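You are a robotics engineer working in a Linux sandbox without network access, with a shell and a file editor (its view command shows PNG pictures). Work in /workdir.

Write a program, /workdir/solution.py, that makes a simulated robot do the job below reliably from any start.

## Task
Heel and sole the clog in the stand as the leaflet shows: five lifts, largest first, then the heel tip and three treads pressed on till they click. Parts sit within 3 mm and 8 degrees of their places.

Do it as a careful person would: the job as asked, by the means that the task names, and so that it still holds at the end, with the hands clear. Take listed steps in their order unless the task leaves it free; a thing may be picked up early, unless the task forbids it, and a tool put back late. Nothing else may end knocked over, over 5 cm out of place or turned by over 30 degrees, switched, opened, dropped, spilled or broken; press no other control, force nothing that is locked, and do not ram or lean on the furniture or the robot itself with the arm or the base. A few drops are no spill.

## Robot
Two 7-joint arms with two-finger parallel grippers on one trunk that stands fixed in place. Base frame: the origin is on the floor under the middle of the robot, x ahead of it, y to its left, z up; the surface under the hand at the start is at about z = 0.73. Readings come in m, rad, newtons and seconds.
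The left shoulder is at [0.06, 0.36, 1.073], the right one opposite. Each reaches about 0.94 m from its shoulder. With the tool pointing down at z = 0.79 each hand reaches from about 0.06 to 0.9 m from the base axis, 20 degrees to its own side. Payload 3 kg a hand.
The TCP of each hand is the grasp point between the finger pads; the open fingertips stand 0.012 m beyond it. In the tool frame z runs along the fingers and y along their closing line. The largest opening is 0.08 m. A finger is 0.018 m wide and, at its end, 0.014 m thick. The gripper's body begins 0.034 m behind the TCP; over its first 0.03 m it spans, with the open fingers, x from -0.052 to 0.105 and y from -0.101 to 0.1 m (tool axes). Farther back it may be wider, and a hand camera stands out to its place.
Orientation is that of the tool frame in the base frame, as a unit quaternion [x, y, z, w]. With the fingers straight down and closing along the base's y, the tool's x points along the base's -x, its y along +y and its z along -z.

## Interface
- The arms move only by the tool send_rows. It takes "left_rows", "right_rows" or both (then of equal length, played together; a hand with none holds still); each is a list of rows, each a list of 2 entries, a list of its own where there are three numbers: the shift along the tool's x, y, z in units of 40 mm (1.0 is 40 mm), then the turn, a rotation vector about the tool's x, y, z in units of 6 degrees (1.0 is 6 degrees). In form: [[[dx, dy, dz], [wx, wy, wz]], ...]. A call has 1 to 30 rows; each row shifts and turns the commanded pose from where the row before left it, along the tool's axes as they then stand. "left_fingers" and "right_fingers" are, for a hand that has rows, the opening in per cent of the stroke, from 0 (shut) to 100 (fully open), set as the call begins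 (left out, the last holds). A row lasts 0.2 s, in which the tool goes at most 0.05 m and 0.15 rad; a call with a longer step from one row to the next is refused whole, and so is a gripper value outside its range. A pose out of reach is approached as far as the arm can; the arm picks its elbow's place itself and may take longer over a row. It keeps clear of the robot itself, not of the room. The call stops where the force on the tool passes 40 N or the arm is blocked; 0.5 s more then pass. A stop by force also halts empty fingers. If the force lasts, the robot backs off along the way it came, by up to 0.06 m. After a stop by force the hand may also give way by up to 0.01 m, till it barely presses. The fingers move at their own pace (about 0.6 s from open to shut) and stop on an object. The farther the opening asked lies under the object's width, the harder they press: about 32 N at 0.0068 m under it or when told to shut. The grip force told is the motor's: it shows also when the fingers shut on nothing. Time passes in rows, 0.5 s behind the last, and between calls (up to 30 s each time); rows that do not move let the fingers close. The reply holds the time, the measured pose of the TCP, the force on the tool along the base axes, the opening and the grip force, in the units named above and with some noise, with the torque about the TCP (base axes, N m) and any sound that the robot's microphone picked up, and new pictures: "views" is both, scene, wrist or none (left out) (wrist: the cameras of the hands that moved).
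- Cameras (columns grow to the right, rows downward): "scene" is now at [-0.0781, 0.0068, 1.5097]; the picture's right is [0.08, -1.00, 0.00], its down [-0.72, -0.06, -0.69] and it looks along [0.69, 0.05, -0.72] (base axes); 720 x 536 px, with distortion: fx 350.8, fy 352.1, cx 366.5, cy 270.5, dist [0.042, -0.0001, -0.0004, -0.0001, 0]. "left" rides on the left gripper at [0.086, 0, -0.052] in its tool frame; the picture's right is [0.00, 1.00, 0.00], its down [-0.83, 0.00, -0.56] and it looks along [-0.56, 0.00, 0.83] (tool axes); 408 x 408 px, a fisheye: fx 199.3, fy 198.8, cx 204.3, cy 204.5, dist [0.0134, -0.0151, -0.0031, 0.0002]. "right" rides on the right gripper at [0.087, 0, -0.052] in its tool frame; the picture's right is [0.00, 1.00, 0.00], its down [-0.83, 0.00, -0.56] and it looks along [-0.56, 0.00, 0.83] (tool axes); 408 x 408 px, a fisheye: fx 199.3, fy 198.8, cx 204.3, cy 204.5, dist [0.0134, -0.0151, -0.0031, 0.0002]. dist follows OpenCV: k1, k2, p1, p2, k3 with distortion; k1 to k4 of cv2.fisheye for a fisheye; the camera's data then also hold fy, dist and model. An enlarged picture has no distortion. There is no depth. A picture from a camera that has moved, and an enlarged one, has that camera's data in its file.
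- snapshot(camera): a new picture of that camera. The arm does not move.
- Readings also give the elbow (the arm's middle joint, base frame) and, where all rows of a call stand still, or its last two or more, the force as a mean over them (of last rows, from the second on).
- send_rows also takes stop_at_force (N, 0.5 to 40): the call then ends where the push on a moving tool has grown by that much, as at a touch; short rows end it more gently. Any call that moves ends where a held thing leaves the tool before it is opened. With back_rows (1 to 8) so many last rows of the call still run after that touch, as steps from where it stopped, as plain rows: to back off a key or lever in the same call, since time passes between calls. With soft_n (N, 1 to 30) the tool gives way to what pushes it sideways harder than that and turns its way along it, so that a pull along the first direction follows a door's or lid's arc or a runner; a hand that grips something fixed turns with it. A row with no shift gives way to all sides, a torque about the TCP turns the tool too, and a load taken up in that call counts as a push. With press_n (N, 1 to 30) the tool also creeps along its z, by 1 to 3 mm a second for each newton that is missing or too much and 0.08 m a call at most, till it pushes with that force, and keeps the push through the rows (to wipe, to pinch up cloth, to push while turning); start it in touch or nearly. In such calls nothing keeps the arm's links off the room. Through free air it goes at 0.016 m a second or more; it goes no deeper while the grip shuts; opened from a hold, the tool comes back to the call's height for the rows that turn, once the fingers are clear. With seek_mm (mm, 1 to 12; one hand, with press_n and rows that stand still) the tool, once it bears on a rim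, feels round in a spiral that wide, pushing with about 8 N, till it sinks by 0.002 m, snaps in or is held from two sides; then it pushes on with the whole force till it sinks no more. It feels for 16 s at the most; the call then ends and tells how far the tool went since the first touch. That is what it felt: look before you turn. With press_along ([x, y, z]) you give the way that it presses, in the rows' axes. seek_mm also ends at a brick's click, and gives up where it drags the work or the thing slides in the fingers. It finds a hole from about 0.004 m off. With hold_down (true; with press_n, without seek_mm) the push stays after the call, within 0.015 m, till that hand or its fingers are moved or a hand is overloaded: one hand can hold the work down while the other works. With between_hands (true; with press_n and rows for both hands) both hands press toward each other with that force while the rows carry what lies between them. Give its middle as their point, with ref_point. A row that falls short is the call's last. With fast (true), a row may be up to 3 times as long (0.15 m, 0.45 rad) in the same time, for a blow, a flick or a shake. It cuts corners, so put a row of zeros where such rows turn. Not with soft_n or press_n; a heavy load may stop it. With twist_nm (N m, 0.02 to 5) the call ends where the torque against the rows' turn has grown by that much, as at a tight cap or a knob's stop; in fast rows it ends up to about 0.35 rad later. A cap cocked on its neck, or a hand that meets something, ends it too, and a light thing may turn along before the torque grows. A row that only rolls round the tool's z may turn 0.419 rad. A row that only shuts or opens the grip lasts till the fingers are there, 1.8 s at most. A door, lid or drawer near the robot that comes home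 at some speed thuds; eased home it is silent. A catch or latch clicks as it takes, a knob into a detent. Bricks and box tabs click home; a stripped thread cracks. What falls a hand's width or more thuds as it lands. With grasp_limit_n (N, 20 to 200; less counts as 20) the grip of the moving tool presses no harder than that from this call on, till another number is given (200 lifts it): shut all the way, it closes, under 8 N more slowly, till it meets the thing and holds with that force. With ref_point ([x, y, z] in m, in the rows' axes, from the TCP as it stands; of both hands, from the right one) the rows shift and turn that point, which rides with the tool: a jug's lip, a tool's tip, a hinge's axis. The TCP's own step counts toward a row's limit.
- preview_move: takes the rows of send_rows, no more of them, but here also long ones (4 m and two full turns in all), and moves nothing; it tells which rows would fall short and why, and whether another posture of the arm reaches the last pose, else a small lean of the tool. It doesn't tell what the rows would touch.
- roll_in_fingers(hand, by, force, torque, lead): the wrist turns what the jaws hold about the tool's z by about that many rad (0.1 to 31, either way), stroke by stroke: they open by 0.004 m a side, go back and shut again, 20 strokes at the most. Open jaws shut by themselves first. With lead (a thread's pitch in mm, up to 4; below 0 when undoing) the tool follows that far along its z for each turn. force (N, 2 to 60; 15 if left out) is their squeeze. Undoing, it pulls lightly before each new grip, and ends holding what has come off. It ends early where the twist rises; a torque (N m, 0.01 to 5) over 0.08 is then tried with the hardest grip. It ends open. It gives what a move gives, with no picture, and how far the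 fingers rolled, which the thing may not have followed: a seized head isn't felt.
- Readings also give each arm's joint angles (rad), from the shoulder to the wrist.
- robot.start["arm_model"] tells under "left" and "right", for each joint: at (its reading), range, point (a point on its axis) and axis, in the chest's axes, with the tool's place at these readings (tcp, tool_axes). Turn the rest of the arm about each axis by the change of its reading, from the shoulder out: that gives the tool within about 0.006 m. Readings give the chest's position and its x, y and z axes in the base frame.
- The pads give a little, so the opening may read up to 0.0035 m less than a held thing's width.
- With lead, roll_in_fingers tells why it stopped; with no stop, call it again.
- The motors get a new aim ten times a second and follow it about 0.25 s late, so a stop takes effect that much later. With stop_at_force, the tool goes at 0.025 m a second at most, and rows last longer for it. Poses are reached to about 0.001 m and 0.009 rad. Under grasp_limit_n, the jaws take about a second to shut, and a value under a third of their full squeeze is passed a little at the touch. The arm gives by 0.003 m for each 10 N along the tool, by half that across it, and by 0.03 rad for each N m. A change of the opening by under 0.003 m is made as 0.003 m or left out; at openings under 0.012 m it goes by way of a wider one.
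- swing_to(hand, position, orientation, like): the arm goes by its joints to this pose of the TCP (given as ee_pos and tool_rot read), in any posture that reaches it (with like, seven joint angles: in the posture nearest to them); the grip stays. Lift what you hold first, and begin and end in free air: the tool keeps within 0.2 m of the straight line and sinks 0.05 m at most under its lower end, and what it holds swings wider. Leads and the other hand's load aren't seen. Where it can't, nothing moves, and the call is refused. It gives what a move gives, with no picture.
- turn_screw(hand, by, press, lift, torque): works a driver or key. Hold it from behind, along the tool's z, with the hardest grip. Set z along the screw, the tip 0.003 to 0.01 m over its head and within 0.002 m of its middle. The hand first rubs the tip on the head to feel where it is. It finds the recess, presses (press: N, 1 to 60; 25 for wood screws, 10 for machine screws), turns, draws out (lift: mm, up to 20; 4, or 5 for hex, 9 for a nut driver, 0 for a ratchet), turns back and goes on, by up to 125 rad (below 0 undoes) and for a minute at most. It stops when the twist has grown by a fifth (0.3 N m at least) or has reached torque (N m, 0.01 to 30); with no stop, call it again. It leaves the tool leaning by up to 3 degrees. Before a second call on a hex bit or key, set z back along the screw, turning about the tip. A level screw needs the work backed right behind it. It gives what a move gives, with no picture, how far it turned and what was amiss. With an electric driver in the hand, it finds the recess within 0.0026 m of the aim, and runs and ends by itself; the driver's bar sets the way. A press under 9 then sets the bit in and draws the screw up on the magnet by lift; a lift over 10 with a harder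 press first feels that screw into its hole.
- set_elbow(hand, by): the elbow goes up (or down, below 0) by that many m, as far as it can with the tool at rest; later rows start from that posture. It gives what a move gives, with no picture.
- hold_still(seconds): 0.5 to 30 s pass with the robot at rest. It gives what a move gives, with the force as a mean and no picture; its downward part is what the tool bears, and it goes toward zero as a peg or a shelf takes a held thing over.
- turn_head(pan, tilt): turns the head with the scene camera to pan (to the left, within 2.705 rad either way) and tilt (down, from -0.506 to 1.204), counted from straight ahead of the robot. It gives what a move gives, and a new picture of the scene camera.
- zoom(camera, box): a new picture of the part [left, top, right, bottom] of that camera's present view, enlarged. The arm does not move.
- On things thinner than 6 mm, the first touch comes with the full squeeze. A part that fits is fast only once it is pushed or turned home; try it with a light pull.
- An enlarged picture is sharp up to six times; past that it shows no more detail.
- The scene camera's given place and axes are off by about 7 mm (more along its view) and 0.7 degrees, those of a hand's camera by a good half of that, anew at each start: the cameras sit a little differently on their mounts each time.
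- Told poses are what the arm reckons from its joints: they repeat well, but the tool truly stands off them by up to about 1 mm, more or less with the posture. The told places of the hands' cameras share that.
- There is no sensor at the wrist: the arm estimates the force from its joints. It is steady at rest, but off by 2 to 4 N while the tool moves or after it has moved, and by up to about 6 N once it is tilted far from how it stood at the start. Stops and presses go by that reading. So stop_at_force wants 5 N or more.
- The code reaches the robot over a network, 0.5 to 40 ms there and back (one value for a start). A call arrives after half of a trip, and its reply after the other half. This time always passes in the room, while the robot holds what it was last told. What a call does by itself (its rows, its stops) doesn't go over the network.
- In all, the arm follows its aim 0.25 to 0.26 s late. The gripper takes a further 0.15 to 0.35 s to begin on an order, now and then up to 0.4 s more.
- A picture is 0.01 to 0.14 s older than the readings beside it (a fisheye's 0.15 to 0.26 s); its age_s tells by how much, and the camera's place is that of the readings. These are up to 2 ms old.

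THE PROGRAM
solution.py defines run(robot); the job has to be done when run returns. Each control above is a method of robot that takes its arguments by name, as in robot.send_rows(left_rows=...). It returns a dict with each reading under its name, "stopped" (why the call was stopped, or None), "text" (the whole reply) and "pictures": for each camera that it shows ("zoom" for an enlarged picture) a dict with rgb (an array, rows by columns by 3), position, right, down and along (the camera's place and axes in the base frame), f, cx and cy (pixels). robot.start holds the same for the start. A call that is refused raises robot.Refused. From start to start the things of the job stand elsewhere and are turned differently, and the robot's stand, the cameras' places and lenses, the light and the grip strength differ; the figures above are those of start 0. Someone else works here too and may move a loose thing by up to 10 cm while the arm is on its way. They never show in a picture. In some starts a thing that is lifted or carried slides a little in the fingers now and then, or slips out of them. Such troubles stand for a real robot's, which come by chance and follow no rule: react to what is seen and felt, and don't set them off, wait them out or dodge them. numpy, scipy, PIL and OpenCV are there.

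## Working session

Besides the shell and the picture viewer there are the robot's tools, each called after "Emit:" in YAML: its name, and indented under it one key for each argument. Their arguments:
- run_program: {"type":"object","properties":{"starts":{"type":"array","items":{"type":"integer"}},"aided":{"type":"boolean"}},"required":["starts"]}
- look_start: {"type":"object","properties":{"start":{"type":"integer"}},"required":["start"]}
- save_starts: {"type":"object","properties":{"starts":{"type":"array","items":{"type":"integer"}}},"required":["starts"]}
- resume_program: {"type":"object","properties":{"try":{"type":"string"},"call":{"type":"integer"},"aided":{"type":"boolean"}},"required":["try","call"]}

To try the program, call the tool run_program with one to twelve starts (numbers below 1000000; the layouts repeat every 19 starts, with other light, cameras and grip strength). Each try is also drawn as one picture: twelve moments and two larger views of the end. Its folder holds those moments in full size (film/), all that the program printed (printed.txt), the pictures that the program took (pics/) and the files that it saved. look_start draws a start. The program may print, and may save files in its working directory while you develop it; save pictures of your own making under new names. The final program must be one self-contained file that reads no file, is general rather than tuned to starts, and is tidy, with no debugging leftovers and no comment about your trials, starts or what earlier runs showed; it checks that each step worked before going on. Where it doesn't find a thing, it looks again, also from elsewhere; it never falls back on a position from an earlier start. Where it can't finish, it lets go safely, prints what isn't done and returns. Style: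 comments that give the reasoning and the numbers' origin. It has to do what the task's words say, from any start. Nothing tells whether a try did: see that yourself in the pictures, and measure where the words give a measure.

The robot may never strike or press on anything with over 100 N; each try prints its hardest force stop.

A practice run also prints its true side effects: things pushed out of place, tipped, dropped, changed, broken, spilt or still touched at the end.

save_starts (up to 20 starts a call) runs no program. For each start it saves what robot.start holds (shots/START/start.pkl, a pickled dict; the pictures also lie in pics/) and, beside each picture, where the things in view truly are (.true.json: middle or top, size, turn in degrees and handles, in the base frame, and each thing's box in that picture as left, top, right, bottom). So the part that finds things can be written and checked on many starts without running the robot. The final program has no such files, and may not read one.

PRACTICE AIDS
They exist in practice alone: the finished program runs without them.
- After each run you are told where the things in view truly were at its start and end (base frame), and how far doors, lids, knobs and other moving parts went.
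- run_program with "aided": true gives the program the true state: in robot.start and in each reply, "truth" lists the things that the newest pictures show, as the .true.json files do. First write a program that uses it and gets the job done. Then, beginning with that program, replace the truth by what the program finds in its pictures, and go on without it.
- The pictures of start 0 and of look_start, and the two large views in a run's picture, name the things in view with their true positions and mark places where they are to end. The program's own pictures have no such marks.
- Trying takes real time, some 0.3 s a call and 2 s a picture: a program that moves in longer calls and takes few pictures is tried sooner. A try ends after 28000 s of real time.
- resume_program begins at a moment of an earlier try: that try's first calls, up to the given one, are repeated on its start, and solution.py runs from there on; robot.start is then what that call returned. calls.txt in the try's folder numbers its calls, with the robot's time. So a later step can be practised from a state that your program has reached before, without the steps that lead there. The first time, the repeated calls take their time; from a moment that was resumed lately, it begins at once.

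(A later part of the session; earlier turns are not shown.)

```bash
cd /workdir; cat src/a_geometry.py src/b_shapes.py
```

```text
"""Heel and sole a clog: five lifts over the two heel pins, then heel tip and treads pressed home.

Lengths are in mm and angles in degrees; metres appear only in the calls to the robot.

The holes clear the pins by 0.4 mm, while a hand camera is mounted several mm off. So each hand
camera is first calibrated against its own finger pads and the clog. Every thing is then located
by fitting the contour of its measured shape to the edges in a picture, and a held part and its
place on the clog are measured by the same camera just before they are joined.
"""
import copy
import functools
import itertools

import cv2
import numpy as np
from numpy.lib.stride_tricks import sliding_window_view
from scipy.optimize import linear_sum_assignment
from scipy.spatial import ConvexHull
from scipy.spatial.transform import Rotation

UP = np.array([0.0, 0.0, 1.0])
inverse = np.linalg.inv


class Trouble(Exception):
    """A step did not work."""


class NotFound(Trouble):
    """A thing did not turn up in any search, so there is no use in trying again."""


# ---------------------------------------------------------------------------------------------
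# Poses (4 x 4 matrices) and convex solids
# ---------------------------------------------------------------------------------------------

def pose(x=0.0, y=0.0, z=0.0, about_x=0.0, about_y=0.0, yaw=0.0):
    """A shift and a turn; the three angles are a rotation vector."""
    matrix = np.eye(4)
    matrix[:3, :3] = cv2.Rodrigues(np.radians([about_x, about_y, yaw], dtype=float))[0]
    matrix[:3, 3] = x, y, z
    return matrix


def difference(start, end):
    """The six numbers for which start @ pose(*numbers) is end."""
    step = inverse(start) @ end
    return np.r_[step[:3, 3], Rotation.from_matrix(step[:3, :3]).as_rotvec(degrees=True)]


def apart(first, second):
    """Distance and angle between two poses."""
    step = difference(first, second)
    return np.linalg.norm(step[:3]), np.linalg.norm(step[3:])


def apply(matrix, points):
    return np.asarray(points, float) @ matrix[:3, :3].T + matrix[:3, 3]


def unit(vectors):
    return vectors / (np.linalg.norm(vectors, axis=-1, keepdims=True) + 1e-12)


def wrap(angle):
    return (angle + 180.0) % 360.0 - 180.0


def yaw_of(matrix):
    """Heading of a pose, taken from its y axis, which a leaning hand keeps level."""
    forward = np.cross(matrix[:3, 1], UP) * np.sign(matrix[2, 2])
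    return np.degrees(np.arctan2(forward[1], forward[0]))


def tilt_of(matrix):
    return np.degrees(np.arccos(min(1.0, abs(matrix[2, 2]))))


def at_height(matrix, z):
    return pose(z=z - matrix[2, 3]) @ matrix


def hand_down(x, y, z, yaw, lean=0.0):
    """A tool pose with the fingers down and the camera toward yaw; lean lifts the camera."""
    return pose(x, y, z, yaw=yaw) @ pose(about_x=180) @ pose(about_y=lean)


def box(xs, ys, zs):
    return np.array(list(itertools.product(xs, ys, zs)), float)


class Solid:
    """The convex hull of some points."""

    def __init__(self, corners):
        hull = ConvexHull(corners)
        self.corners = hull.points[hull.vertices]
        self.planes = np.unique(hull.equations.round(4), axis=0)

    def hides(self, eye, points, margin):
        """Which points lie in or behind the solid, grown by margin, as seen from eye."""
        at_eye = self.planes[:, :3] @ eye + self.planes[:, 3] - margin
        at_end = points @ self.planes[:, :3].T + self.planes[:, 3] - margin
        fall = at_eye - at_end
        crossing = at_eye / np.where(abs(fall) < 1e-9, 1e-9, fall)
        enter = np.where(fall > -1e-9, crossing, 0.0).max(axis=1)
        leave = np.where(fall > -1e-9, 1.0, crossing).min(axis=1)
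        return np.maximum(enter, 0.0) < np.minimum(leave, 1.0)

    def top(self, where, places):
        """Height of the solid, set at where, over some places (x, y); 0 beside it."""
        planes = self.planes @ inverse(where)
        rising = np.where(abs(planes[:, 2]) < 1e-4, 1e-4, planes[:, 2])
        heights = -(places @ planes[:, :2].T + planes[:, 3]) / rising
        top = heights[:, rising > 0].min(axis=1)
        return np.where(top >= heights[:, rising < 0].max(axis=1), top, 0.0)


def hidden(eye, points, blockers):
    """Which points are hidden from eye by any of the blockers: (solid, its pose, margin)."""
    result = np.zeros(len(points), bool)
    for solid, where, margin in blockers:
        back = inverse(where)
        result |= solid.hides(apply(back, eye), apply(back, points), margin)
    return result


# ---------------------------------------------------------------------------------------------
# The kit and the hand, as measured in enlarged pictures. A shape's contour(eye) gives points
# and tangents, in the shape's own frame, along which an eye sees edges.
# ---------------------------------------------------------------------------------------------

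TABLE_Z = 730.0                     # given, roughly; the height of the clog then corrects it
MAT_THICK = 6.0
THICK = 10.0                        # of every part
SEAT_Z, SOLE_Z = 40.0, 90.0         # heel seat and forepart over the mat
PIN_TOP, STUD_TOP = 96.0, 95.0
PINS_X = (-96.0, -78.0)             # the clog's x runs from its middle toward the toe
HEEL_X = -89.0                      # centre of the round back of every lift
STUDS = ((28.0, 13.0), (62.0, 17.0), (96.0, 8.0))       # x and half spacing of each pair
RIB_HALF, RIB_FOOT = 1.7, 9.1       # half the width of a tread's ribs, and where they begin
HOLE_RADIUS, PIN_RADIUS, PIN_END_RADIUS = 2.87, 2.46, 1.29

FINGER_TIP = 12.0                   # given: the fingertips stand this far beyond the TCP
PALM = 34.0                         # given: the gripper's body begins this far behind it
STROKE = 80.0


def circle(centre, radius, degrees):
    """Points and tangents of a level arc."""
    out = np.c_[np.cos(np.radians(degrees)), np.sin(np.radians(degrees)), np.zeros(len(degrees))]
    return np.asarray(centre) + radius * out, np.cross(UP, out)


def segment(start, end, count):
    start, end = np.asarray(start, float), np.asarray(end, float)
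    return np.linspace(start, end, count), np.tile(unit(end - start), (count, 1))


def join(pieces):
    return tuple(np.concatenate(column) for column in zip(*pieces))


def rounded_outline(arcs, spacing=1.6):
    """Points and tangents round a chain of arcs (x, y, radius, from, to) joined by straights."""
    curves = []
    for x, y, radius, start, end in arcs:
        count = max(2, int(np.radians(end - start) * radius / spacing) + 1)
        curves.append(circle((x, y, 0), radius, np.linspace(start, end, count)))
    pieces = []
    for curve, following in zip(curves, curves[1:] + curves[:1]):
        start, end = curve[0][-1], following[0][0]
        points, tangents = segment(start, end, int(np.linalg.norm(end - start) / spacing) + 1)
        pieces += [curve, (points[1:-1], tangents[1:-1])]
    return join(pieces)


def grazing_normal(points, tangents, eye):
    """The outward surface normal at which the line of sight just grazes an edge."""
    normal = unit(np.cross(tangents, eye - points))
    return normal * np.sign(np.sum(normal * np.cross(tangents, UP), axis=1))[:, None]


class Part:
    """A flat part. Its frame lies on its underside, with x toward the toe once it is mounted."""

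    def __init__(self, name, arcs, height, bevel, seat, grips, soft, holes=(), ribs=()):
        self.name, self.height, self.bevel, self.soft = name, height, bevel, soft
        self.holes = holes                      # x of the holes that go right through
        self.ribs = ribs                        # x and half length of the ribs on its top
        self.seat = seat                        # its pose on the clog
        self.grips = grips                      # (x of the TCP, yaw of the hand) for mounting it
        self.rim, self.tangents = rounded_outline(arcs)
        self.outward = np.cross(self.tangents, UP)
        self.middle = (self.rim.min(axis=0) + self.rim.max(axis=0)) / 2
        moments = cv2.moments(self.rim[:, :2].astype(np.float32))
        self.centroid = np.array([moments["m10"] / moments["m00"], 0.0, 0.0])
        self.radius = np.linalg.norm(self.rim, axis=1).max()
        self.plane_z = height
        self.squash = np.eye(4)
        self.solid = Solid(np.r_[self.rim[::2], self.rim[::2] + height * UP])

    def squeezed(self, along, by):
        """The part as it is when the jaws shorten it along some direction."""
        part, shrink = copy.copy(self), np.eye(4)
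        shrink[:3, :3] -= np.outer(along, along) * by / np.ptp(self.rim @ along)
        part.squash = pose(*self.middle) @ shrink @ pose(*-self.middle)
        return part

    def contour(self, eye, enlarged=False):
        # The silhouette runs along the foot of the sides that face the eye, along the top of
        # the others, and straight up where the two meet.
        facing = np.sum((eye - self.rim) * self.outward, axis=1) > 0
        core = self.rim - self.bevel * self.outward
        core[:, 2] = np.where(facing, self.bevel, self.height - self.bevel)
        pieces = [(core + self.bevel * grazing_normal(core, self.tangents, eye), self.tangents)]
        for index in np.flatnonzero(facing != np.roll(facing, 1)):
            sight = unit((eye - self.rim[index]) * [1, 1, 0])
            side = np.cross(sight, UP)
            side *= np.sign(side @ self.outward[index])
            foot = self.rim[np.argmax(self.rim @ side)] if abs(side @ self.outward[index]) > 0.9 \
                else self.rim[index]
            slant = np.linalg.norm((eye - foot)[:2]) / np.linalg.norm(eye - foot)
            if slant > 0.4:
                pieces.append(segment(foot + 2.5 * UP, foot + (self.height - 2.5) * UP, 4))
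        for x in self.holes:
            pieces.append(circle((x, 0, self.height), HOLE_RADIUS, np.arange(0, 360, 30)))
        for (x, half), side in itertools.product(self.ribs if enlarged else (), (-1, 1)):
            edge = x + side * RIB_HALF
            # Seen at a slant, the near flank of a rib is a dark line with two edges.
            flank = side * unit(eye - [edge, 0, THICK])[0] > 0.55
            for z in (THICK, RIB_FOOT) if flank else (THICK,):
                pieces.append(segment((edge, 3 - half, z), (edge, half - 3, z), 9 if flank else 4))
            pieces.append(segment((x - 0.7, side * half, THICK - 0.2), (x + 0.7, side * half, THICK - 0.2), 2))
        points, tangents = join(pieces)
        return apply(self.squash, points), tangents


def heel_part(name, layer):
    """Lifts and tip are D-shaped, share their flat front and lose 2 mm of radius per layer."""
    radius, front, bevel = 28.95 - 2 * layer, 25.9, 0.6
    arcs = [(0, 0, radius, 90, 270), (front - bevel, bevel - radius, bevel, 270, 360),
            (front - bevel, radius - bevel, bevel, 0, 90)]
    holes = [x - HEEL_X for x in PINS_X] if layer < 5 else []
    # Across, the 18 mm pads just lie on the straight sides; lengthwise they take both ends.
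    grips = [(8.0, 0), (8.0, 180), ((front - radius) / 2, 90), ((front - radius) / 2, 270)]
    seat = pose(HEEL_X, 0, SEAT_Z + layer * THICK)
    return Part(name, arcs, 9.95, bevel, seat, grips, soft=not holes, holes=holes)


def tread(name, x, rear_width, front_width, yaws, soft=True):
    """Treads are trapezoids, 30 mm long, with round corners and their sockets half way along."""
    corner = 3.0
    slope = np.arctan2(rear_width - front_width, 60.0)
    inner_x = 15.0 - corner
    middle = (rear_width + front_width) / 4 - corner / np.cos(slope)
    rear, front, angle = middle + inner_x * np.tan(slope), middle - inner_x * np.tan(slope), np.degrees(slope)
    arcs = [(inner_x, front, corner, 0, 90 - angle), (-inner_x, rear, corner, 90 - angle, 180),
            (-inner_x, -rear, corner, 180, 270 + angle), (inner_x, -front, corner, 270 + angle, 360)]
    ribs = [(at, (rear_width + front_width) / 4 - at * np.tan(slope) - 4) for at in np.linspace(-10, 10, 4)]
    return Part(name, arcs, 9.5, 0.85, pose(x, 0, SOLE_Z), [(0.0, yaw) for yaw in yaws], soft, ribs=ribs)


HEEL_PARTS = [heel_part(name, layer) for layer, name in enumerate(
    ["largest lift", "large lift", "medium lift", "small lift", "smallest lift", "heel tip"])]
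# The leaflet puts the treads on in one step. The two that taper strongly are held by their
# parallel ends, so they go first, while there is still room for a finger between them.
TREADS = [tread("toe plate", STUDS[2][0], 49.9, 28.0, (90, 270), soft=False),
          tread("ball tread", STUDS[0][0], 46.0, 58.1, (90, 270)),
          tread("front tread", STUDS[1][0], 58.0, 52.0, (0, 180))]
PARTS = HEEL_PARTS + TREADS


class Clog:
    """The clog as it lies in its stand. Its frame is on the mat, under its middle."""

    # x, half width and height of the upturned face; a 2 mm chamfer runs along its sides.
    STATIONS = np.array([
        (-120, 6.7, 40), (-112.3, 18.8, 40), (-102, 26, 40), (-88, 29.1, 40), (-61, 28.1, 40),
        (-45.2, 27.1, 45.8), (-27.2, 28.1, 61.7), (-3, 33.4, 86.1), (11.8, 36.1, 90),
        (44.3, 39, 90), (74.1, 36.3, 90), (97.7, 28.2, 90), (112, 18, 90), (120, 6.1, 90)], float)
    plane_z = (SEAT_Z + SOLE_Z) / 2
    radius = 125.0

    def __init__(self):
        corners = np.r_[self.STATIONS * [1, -1, 1], self.STATIONS[::-1]]
        pieces = []
        for start, end in zip(corners, np.roll(corners, -1, axis=0)):
            count = max(3, int(np.linalg.norm(end - start) / 3.5))
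            points, tangents = segment(start, end, count + 2)
            pieces.append((points[1:-1], tangents[1:-1]))
        self.rim, self.tangents = join(pieces)
        self.shoulder = self.rim + 2.0 * (np.sign(self.rim) * [0, 1, 0] - UP)
        self.outward = unit(np.cross(self.tangents, UP))
        self.posts = [(x, 0.0, SEAT_Z, PIN_TOP) for x in PINS_X]
        self.posts += [(x, side * y, SOLE_Z, STUD_TOP) for x, y in STUDS for side in (-1, 1)]
        self.pins = [Solid(box((x - 2.5, x + 2.5), (y - 2.5, y + 2.5), (foot, top))) for x, y, foot, top in self.posts]
        self.body = [self.slab(self.STATIONS[first:last]) for first, last in ((0, 5), (4, 7), (6, 9), (8, 14))]
        # The stand: foot plate, heel rest with its stops, toe rest with its stops; then the strap.
        self.stand = [Solid(box(xs, (-half, half), zs)) for xs, half, zs in (
            ((-135, 135), 45, (0, 10)), ((-122, -73), 35, (0, 35)), ((-128, -121), 15, (0, 38)),
            ((84, 120), 36, (0, 68)), ((84, 93), 39, (0, 76)), ((120, 127), 15, (0, 88)), ((14, 76), 42, (30, 74)))]

    @staticmethod
    def slab(stations):
        top = np.r_[stations, stations * [1, -1, 1]]
        return Solid(np.r_[top, top - 18 * UP])

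    def contour(self, eye, enlarged=False):
        # The sides that face the eye end among straps and stops, so only the others are used.
        far = np.sum(unit(eye - self.rim) * self.outward, axis=1) < 0.03
        normal = grazing_normal(self.rim, self.tangents, eye)
        outer = np.sum((self.shoulder - self.rim) * normal, axis=1) > 0
        pieces = [(np.where(outer[:, None], self.shoulder, self.rim)[far], self.tangents[far])]
        for x, y, foot, top in self.posts:
            pieces.append(circle((x, y, top), PIN_END_RADIUS, np.arange(0, 360, 45)))
            side = PIN_RADIUS * unit(np.cross(eye - [x, y, 0], UP))
            count = 14 if foot == SEAT_Z else 2
            for flank in (side, -side):
                pieces.append(segment(flank + [x, y, foot + 1], flank + [x, y, top - 2.5], count))
        points, tangents = join(pieces)
        seen = ~hidden(eye, points, [(solid, np.eye(4), -0.7) for solid in self.body[2:]])
        return points[seen], tangents[seen]


class FinishedClog:
    """The sample that stands on the mat: the same clog, right way up."""

    plane_z, radius = 55.0, 125.0

    def __init__(self, clog):
        def footbed(face):
            x, y, z = face.T
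            return np.c_[x, y + 2 * np.sign(y), SOLE_Z + THICK - z + np.interp(x, (-55, -10, 110), (15.7, 22, 24))]

        off_strap = abs(clog.rim[:, 0] - 45) > 33
        self.rim, self.tangents = footbed(clog.rim[off_strap]), clog.tangents[off_strap] * [1, 1, -1]
        arch = np.array([(42, 0), (42, 45), (30, 72), (14, 83), (0, 86)])     # the strap, at its rear
        self.body = [Solid([(x, side * y, z * share) for x, share in ((13, 1), (77, 0.82))
                            for y, z in arch for side in (-1, 1)])]
        for stations in (clog.STATIONS[:7], clog.STATIONS[6:9], clog.STATIONS[10:]):
            top = footbed(np.r_[stations, stations * [1, -1, 1]])
            self.body.append(Solid(np.r_[top, top * [1, 1, 0]]))

    def contour(self, eye, enlarged=False):
        far = np.sum(unit(eye - self.rim) * np.cross(self.tangents, UP), axis=1) < 0.2
        far &= ~hidden(eye, self.rim, [(self.body[0], np.eye(4), -3)])
        return self.rim[far], self.tangents[far]


class Mat:
    """The work mat. Its frame is in the middle of its top, with x across it."""

    half = np.array([130.0, 360.0])

    def __init__(self):
        corners = np.array([(1, -1, 0), (1, 1, 0), (-1, 1, 0), (-1, -1, 0)]) * np.r_[self.half, 0]
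        self.rim, self.tangents = join([segment(start, end, int(np.linalg.norm(end - start) / 8))
                                        for start, end in zip(corners, np.roll(corners, -1, axis=0))])

    def contour(self, eye, enlarged=False):
        facing = np.sum((eye - self.rim) * np.cross(self.tangents, UP), axis=1) > 0
        return self.rim - MAT_THICK * np.outer(facing, UP), self.tangents

    def beyond(self, where, points):
        """How far points lie outside the mat; below 0 on it."""
        return (abs(apply(inverse(where), points)[:, :2]) - self.half).max(axis=1)


CLOG, MAT = Clog(), Mat()
SAMPLE = FinishedClog(CLOG)


def pad_edges(opening):
    """Straight edges of the black pads and their white backing, in the tool frame."""
    edges = [((7, 1.5, 11.42), (7, 7.5, 11.42)), ((-9, 1.5, -5.12), (-9, 6.5, -5.12)),
             ((9, 9.4, 8), (9, 9.4, -4)), ((9, 14.35, 8), (9, 14.35, -4)),
             ((7, 8.5, -5.12), (-7, 8.5, -5.12))]
    shift = np.array([0, opening / 2, 0])
    return join([segment((start + shift) * [1, side, 1], (end + shift) * [1, side, 1], 6)
                 for start, end in edges for side in (-1, 1)])


PAD = Solid(box((-9, 9), (0, 14.5), (-5.5, FINGER_TIP)))
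FINGER = Solid(np.r_[box((-9, 9), (8, 16), (-5,)), box((-11, 11), (14, 27), (-22, -PALM))])
HAND_BODY = Solid(box((-20, 20), (-101, 101), (-PALM, -100)))


def filled(xs, ys, zs, spacing):
    """Points all through a box."""
    return box(*(np.linspace(*ends, int(abs(ends[1] - ends[0]) / step) + 2) for ends, step in zip((xs, ys, zs), spacing)))


FINGER_POINTS = np.r_[filled((-9, 9), (0, 14.5), (FINGER_TIP, -5), (3, 3, 10)),
                      filled((-11, 11), (5, 27), (-14, -PALM), (4, 4, 12))]
HAND_POINTS = np.r_[filled((-19, 19), (-101, 101), (-PALM, -50), (7, 7, 25)),       # the gripper's body
                    filled((-26, 26), (-103, 103), (-75, -130), (14, 9, 30)),       # widening to the wrist
                    filled((-53, -28), (-17, 17), (-44, -84), (7, 7, 25)),          # a box on its back
                    filled((72, 108), (-14, 14), (-48, -80), (7, 7, 25)),           # the camera
                    filled((28, 72), (-8, 8), (-68, -90), (7, 9, 25)),              # and its bracket
                    filled((-48, 48), (-48, 48), (-105, -260), (16, 16, 50))]       # the wrist


def hand_blockers(tool, opening):
    """What hides things from the hand's own camera."""
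    jaws = [tool @ pose(yaw=yaw) @ pose(y=opening / 2) for yaw in (0, 180)]
    return [(solid, jaw, 0.8) for jaw in jaws for solid in (PAD, FINGER)] + [(HAND_BODY, tool, 1.0)]
```

```bash
cd /workdir; cat src/c_vision.py
```

```text
# ---------------------------------------------------------------------------------------------
# Pictures, and fitting shapes to them
# ---------------------------------------------------------------------------------------------

HELD = (3, 3, 3, 3, 3, 6)           # how far a held part may be off a guess: x, y, z and three turns


def camera_pose(picture):
    matrix = np.eye(4)
    axes = np.array([picture["right"], picture["down"], picture["along"]], float).T
    matrix[:3, :3] = Rotation.from_matrix(axes).as_matrix()
    matrix[:3, 3] = 1000 * np.asarray(picture["position"], float)
    return matrix


def project(lens, camera, points):
    """Pixels of points, for a pinhole, radially distorting or fisheye lens."""
    local = apply(inverse(camera), points)
    sideways = np.hypot(local[:, 0], local[:, 1]) + 1e-9
    if lens.get("model") == "fisheye":
        angle = np.minimum(np.arctan2(sideways, local[:, 2]), 1.5)
        radius = angle * np.polyval(np.r_[lens["dist"][::-1], 1], angle ** 2)
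    else:
        radius = np.minimum(sideways / np.maximum(local[:, 2], 1e-3), 5.0)
        if lens.get("model") == "radial":
            radius = radius * (1 + lens["dist"][0] * radius ** 2)
    focal = [lens["f"], lens.get("fy", lens["f"])]
    return local[:, :2] * (radius / sideways)[:, None] * focal + [lens["cx"], lens["cy"]]


def sample(image, pixels):
    return cv2.remap(image, pixels.astype(np.float32), None, cv2.INTER_LINEAR,
                     borderMode=cv2.BORDER_REPLICATE)


def plane_grid(frame, xs, ys, z=0.0):
    """Points of a level grid in a frame, indexed [x, y]."""
    grid = np.stack(np.meshgrid(xs, ys, [z], indexing="ij"), axis=-1)[:, :, 0]
    return apply(frame, grid.reshape(-1, 3))


class View:
    """A picture and where it was taken from. A hand's view follows that hand's calibration."""

    def __init__(self, picture, arm=None):
        self.lens, self.arm, self.told = picture, arm, camera_pose(picture)
        self.blockers = []
        if arm:
            # The camera's axes are told ten times finer than the tool's quaternion.
            self.tool = self.told @ inverse(arm.told_mount)
            self.tool[:3, 3] = arm.tool[:3, 3]
            self.opening = arm.opening
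            self.blockers = hand_blockers(self.tool, arm.opening)
        lab = cv2.cvtColor(np.asarray(picture["rgb"], np.float32) / 255, cv2.COLOR_RGB2Lab)
        self.lab = cv2.GaussianBlur(lab, (0, 0), 0.8)
        self.size = np.array(lab.shape[1::-1])
        # Most of any picture is plain, so its median gradient is its grain.
        self.grain = max(0.3, np.median(np.linalg.norm(self.lab[2:] - self.lab[:-2], axis=2)) / 2)

    @property
    def camera(self):
        return self.tool @ self.arm.mount if self.arm else self.told

    @property
    def eye(self):
        return self.camera[:3, 3]

    def project(self, points):
        return project(self.lens, self.camera, points)

    def scale(self, point):
        """Pixels per mm at a point."""
        sight = point - self.eye
        ends = self.project(np.array([point, point + unit(np.cross(self.camera[:3, 1], sight))]))
        return max(0.05, np.linalg.norm(ends[1] - ends[0]))

    def sees(self, points, blockers=None):
        """Which points are in the picture and, if blockers are given, not hidden."""
        pixels = self.project(points)
        seen = np.all((pixels > 3) & (pixels < self.size - 4), axis=1)
        if self.lens.get("model") == "fisheye":             # its corners are black
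            seen &= np.linalg.norm(pixels - self.size / 2, axis=1) < 0.51 * self.size[0]
        if blockers is not None:
            seen[seen] = ~hidden(self.eye, points[seen], self.blockers + list(blockers))
        return seen


class Edges:
    """The picture's edges next to a predicted contour: one search across each of its points."""

    def __init__(self, view, points, tangents, frame, reach):
        self.view, self.points = view, points
        placed = apply(frame, points)
        at = view.project(placed)
        along = unit(view.project(placed + 0.1 * tangents @ frame[:3, :3].T) - at)
        self.normals = along[:, ::-1] * [1, -1]
        self.scale = view.scale(placed.mean(axis=0))
        span = max(3, int(round(reach * self.scale)))
        steps = np.arange(-span - 1, span + 2)
        lines = at[:, None] + steps[:, None] * self.normals[:, None]
        profile = np.mean([sample(view.lab, lines + aside * along[:, None]) for aside in (-1, 0, 1)], axis=0)
        slope = np.linalg.norm(profile[:, 2:] - profile[:, :-2], axis=2) / 2
        before, here, after = slope[:, :-2], slope[:, 1:-1], slope[:, 2:]
        merit = here * ((here > before) & (here >= after)) * np.exp(-(steps[2:-2] / span) ** 2)
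        best = (np.arange(len(points)), merit.argmax(axis=1))
        bend = np.minimum(before[best] - 2 * here[best] + after[best], -1e-6)
        offset = steps[2:-2][best[1]] + np.clip((before[best] - after[best]) / (2 * bend), -0.5, 0.5)
        self.found = at + offset[:, None] * self.normals
        self.weights = np.clip(merit[best] / view.grain / 3 - 0.5, 0, 1)
        # The shapes are known to about 0.15 mm, an edge is found to about 0.4 px.
        self.sigma = np.hypot(0.15 * self.scale, 0.4)
        self.tolerance = max(1.5, span / 3 / self.sigma)

    def misses(self, frame, camera):
        """How far the contour lies from the edges, in standard deviations."""
        at = project(self.view.lens, camera, apply(frame, self.points))
        return np.sum((at - self.found) * self.normals, axis=1) / self.sigma


def contour_edges(view, shape, where, reach, blockers):
    """Edges for the visible contour of a shape, or None if next to nothing of it shows."""
    points, tangents = shape.contour(apply(inverse(where), view.eye), view.scale(where[:3, 3]) > 3)
    seen = view.sees(apply(where, points), blockers)
    return Edges(view, points[seen], tangents[seen], where, reach) if seen.sum() >= 15 else None


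def adjust(misses, matches, sigmas, drift):
    """One robust Gauss-Newton step. The unknowns have already drifted from their prior values."""
    weights = np.concatenate([edges.weights for edges in matches])
    tolerance = np.concatenate([np.full(len(edges.weights), edges.tolerance) for edges in matches])
    start = misses(np.zeros(len(sigmas)))
    jacobian = np.array([(misses(step) - start) / 0.01 for step in 0.01 * np.eye(len(sigmas))]).T
    stiffness = 1 / np.square(sigmas)
    step = np.zeros(len(sigmas))
    for _ in range(8):
        # Neighbouring points err alike, so each counts as a third of a measurement.
        trust = weights / 3 / (1 + ((start + jacobian @ step) / tolerance) ** 2)
        step = -np.linalg.solve(jacobian.T @ (jacobian * trust[:, None]) + np.diag(stiffness),
                                jacobian.T @ (trust * start) + stiffness * drift)
    return step


def agreement(matches, where):
    """The share of the visible contour that lies on an edge of the picture."""
    return float(np.mean(np.concatenate(
        [edges.weights / (1 + (edges.misses(where, edges.view.camera) / 2) ** 4) for edges in matches])))


def fit(shape, guess, views, sigmas, blockers=(), reaches=(3.0, 2.0, 1.2, 0.8)):
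    """Refine a pose against the views. Returns the pose and its agreement, 0 to 1."""
    where = guess
    for reach in reaches:
        matches = [edges for view in views if (edges := contour_edges(view, shape, where, reach, blockers))]
        if not matches:
            return guess, 0.0

        def misses(step):
            moved = where @ pose(*step)
            return np.concatenate([edges.misses(moved, edges.view.camera) for edges in matches])

        where = where @ pose(*adjust(misses, matches, sigmas, difference(guess, where)))
    return where, agreement(matches, where)


def contrast(part, where, views, blockers):
    """The share of a part's border whose colour outside differs from that of the part's top."""
    differs = []
    for view in views:
        facing = np.sum((apply(inverse(where), view.eye) - part.rim) * part.outward, axis=1) > 0
        inside = apply(where, part.rim - 2.5 * part.outward + part.height * UP)
        outside = apply(where, part.rim + 2.5 * part.outward + part.height * np.outer(~facing, UP))
        seen = view.sees(inside, blockers) & view.sees(outside, blockers)
        if seen.sum() >= 15:
            # Lightness counts half, as shadows change it.
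            inner, outer = (sample(view.lab, view.project(points[seen])[None])[0] * [0.5, 1, 1]
                            for points in (inside, outside))
            spread, step = (np.linalg.norm(colours - np.median(inner, axis=0), axis=1) for colours in (inner, outer))
            differs.append(np.clip(step / (np.percentile(spread, 75) + 1.0) - 1, 0, 1))
    return float(np.mean(np.concatenate(differs))) if differs else 0.0


def fit_part(part, guess, views, sigmas, blockers=()):
    """Like fit. From afar, where wood grain can pass for a contour, the part must also stand out."""
    where, score = fit(part, guess, views, sigmas, blockers)
    return where, score * (1.0 if views[0].scale(where[:3, 3]) > 2 else contrast(part, where, views, blockers))


DIRECTIONS = 18


def edge_maps(view, frame, half, step, z, blockers):
    """For each direction, how well an edge runs that way on a plane seen in the view."""
    axis = np.arange(-half, half + 1) * step
    points = plane_grid(frame, axis, axis, z)
    shape = (len(axis), len(axis))
    shrink = max(1.0, step * view.scale(frame[:3, 3]))
    source = view.lab if shrink < 1.5 else cv2.GaussianBlur(view.lab, (0, 0), 0.45 * shrink)
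    flat = sample(source, view.project(points).reshape(*shape, 2))
    dx, dy = (cv2.Sobel(flat, -1, *order, scale=1 / 8) for order in ((0, 1), (1, 0)))
    xx, yy, xy = (dx * dx).sum(axis=2), (dy * dy).sum(axis=2), (dx * dy).sum(axis=2)
    unseen = ~view.sees(points, blockers).reshape(shape)
    floor = 1.0 + 2 * np.median(np.sqrt(xx + yy))
    maps = []
    for angle in np.arange(DIRECTIONS) * np.pi / DIRECTIONS:
        c, s = np.cos(angle), np.sin(angle)
        along = np.sqrt(abs(c * c * xx + 2 * c * s * xy + s * s * yy))
        across = np.sqrt(abs(s * s * xx - 2 * c * s * xy + c * c * yy))
        response = np.clip((across - along) / (across + floor), 0, 1).astype(np.float32)
        response = cv2.dilate(response, np.ones((3, 3), np.uint8))
        response[unseen] = 0.3                  # what is hidden speaks neither for nor against
        maps.append((255 * response).astype(np.uint8))
    return np.array(maps)


def search(view, shapes, frame, radius, yaws, step, blockers=()):
    """Slide and turn the shapes' contours over the plane of frame, within radius of its origin.

    Returns the best (score, shape, pose) of each shape and yaw, best first."""
    shifts = int(np.ceil(radius / step))
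    margin = int((max(shape.radius for shape in shapes) + 25) / step)
    plane_z = shapes[0].plane_z
    maps = edge_maps(view, frame, shifts + margin, step, plane_z, blockers)
    windows = sliding_window_view(maps, (2 * shifts + 1,) * 2, axis=(1, 2))
    eye = apply(inverse(frame), view.eye)

    def on_plane(points):
        return (eye + (points - eye) * ((eye[2] - plane_z) / (eye[2] - points[:, 2]))[:, None])[:, :2]

    results = []
    for shape, yaw in itertools.product(shapes, yaws):
        turn = pose(yaw=yaw)
        points, tangents = shape.contour(apply(turn.T, eye))
        flat = on_plane(apply(turn, points))
        heading = on_plane(apply(turn, points + 0.1 * tangents)) - flat
        direction = np.round(np.arctan2(heading[:, 1], heading[:, 0]) / np.pi * DIRECTIONS).astype(int)
        cells = np.clip(np.round(flat / step).astype(int) + margin, 0, 2 * margin)
        scores = windows[direction % DIRECTIONS, cells[:, 0], cells[:, 1]].sum(axis=0, dtype=np.uint32)
        best = np.array(np.unravel_index(scores.argmax(), scores.shape))
        results.append((scores.max() / 255 / len(points), shape, frame @ pose(*(best - shifts) * step, yaw=yaw)))
    return sorted(results, key=lambda result: -result[0])


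def fit_held(part, view, grip, widely=True):
    """How a part sits in the fingers now. Returns the tool's pose in its frame and the agreement."""
    guess = view.tool @ inverse(grip)

    def between_pads(where):
        rim = apply(inverse(view.tool) @ where, part.rim + part.height / 2 * UP)
        sides = rim[abs(rim[:, 0]) < 9, 1]
        return np.array([sides.min(), sides.max()]) if len(sides) else np.zeros(2)

    def attempt(where, reaches):
        # Only its size in the picture tells how far off it is, so the squeeze must be right.
        for stage in (reaches, (1.2, 0.8), (0.8, 0.8)):
            # The pads give by 0.8 mm; what more the opening lacks, rubber has given.
            lack = np.clip(np.ptp(between_pads(where)) - view.opening - 0.8, 0, 3.5 * part.soft)
            along = unit((inverse(where) @ view.tool)[:3, 1] * [1, 1, 0])
            where, score = fit(part.squeezed(along, lack), where, [view], HELD, reaches=stage)
        score *= abs(between_pads(where) - np.array([-0.5, 0.5]) * view.opening).max() < 3
        # Of two fits that are about as good, the one nearer to how it sat before is the likelier.
        return score - np.dot(apart(guess, where), (0.006, 0.003)), where, score

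    def starts():
        yield guess
        # It may have turned as the jaws shut, slid down, or swung about their closing line.
        for swing, sunk in itertools.product((0, 8, -8, 16, -16, 26, -26, 38, -38) if widely else (), (0, 4)):
            frame = view.tool @ pose(z=6 + sunk, about_y=swing) @ pose(z=-6) @ inverse(grip)
            yield search(view, [part], frame, 14, range(-48, 49, 3), 1.0)[0][2]

    fits = []
    for start in starts():
        # A wide search for edges can take a strong one nearby for a faint one that is right.
        fits += [attempt(start, reaches) for reaches in ((1.0, 0.8), (3.0, 2.0, 1.2))]
        _, where, score = max(fits, key=lambda result: result[0])
        if score > 0.85:
            break
    return inverse(where) @ view.tool, score


def calibrate(arm, views, clog, blockers):
    """Fit a hand camera's mount, and the clog with it, to views taken with open fingers.

    The pads tie the camera to the tool; the clog, seen from several sides, shows its tilt.
    Returns the clog's pose and its agreement."""
    sigmas = np.array([5, 5, 8, 0.7, 0.7, 0.7, 20, 20, 5, 0.15, 0.15, 5])
    guess = clog
    for reach in (8, 5, 3, 2, 1.2, 1.2):
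        pads = [Edges(view, *pad_edges(view.opening), view.tool, min(reach, 1.5))
                for view in views if view.sees(apply(view.tool, pad_edges(view.opening)[0])).all()]
        rims = [edges for view in views if (edges := contour_edges(view, CLOG, clog, reach, blockers))]
        if not rims:
            return guess, 0.0

        def misses(step):
            mount, moved = arm.mount @ pose(*step[:6]), clog @ pose(*step[6:])
            return np.concatenate([edges.misses(edges.view.tool, edges.view.tool @ mount) for edges in pads]
                                  + [edges.misses(moved, edges.view.tool @ mount) for edges in rims])

        step = adjust(misses, pads + rims, sigmas,
                      np.r_[difference(arm.told_mount, arm.mount), difference(guess, clog)])
        arm.mount, clog = arm.mount @ pose(*step[:6]), clog @ pose(*step[6:])
    return clog, agreement(rims, clog)


def find_pads(arm, views):
    """A first correction of a hand camera's mount: the shift that puts the pads on their edges."""
    points, tangents = pad_edges(views[0].opening)
    shifts = plane_grid(np.eye(4), *[np.arange(-12, 12.1, 0.75)] * 2)
    best = (-1.0, None)
    slopes = np.mean([np.square([cv2.Sobel(view.lab[:, :, 0], -1, *order) for order in ((1, 0), (0, 1))])
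                      for view in views], axis=0) ** 0.25
    for depth in np.arange(-21, 21.1, 1.5):
        offsets = (shifts + depth * UP) @ arm.told_mount[:3, :3].T
        at = project(views[0].lens, arm.told_mount, (points - offsets[:, None]).reshape(-1, 3))
        at = at.reshape(len(offsets), -1, 2)
        level = abs(tangents[:, 1])             # edges along y run level in the picture
        contrast = level * (sample(slopes[1], at) - sample(slopes[0], at) / 2) + (1 - level) * sample(slopes[0], at)
        scores = contrast.mean(axis=1)
        if scores.max() > best[0]:
            best = (scores.max(), offsets[scores.argmax()])
    arm.mount = pose(*best[1]) @ arm.told_mount
```

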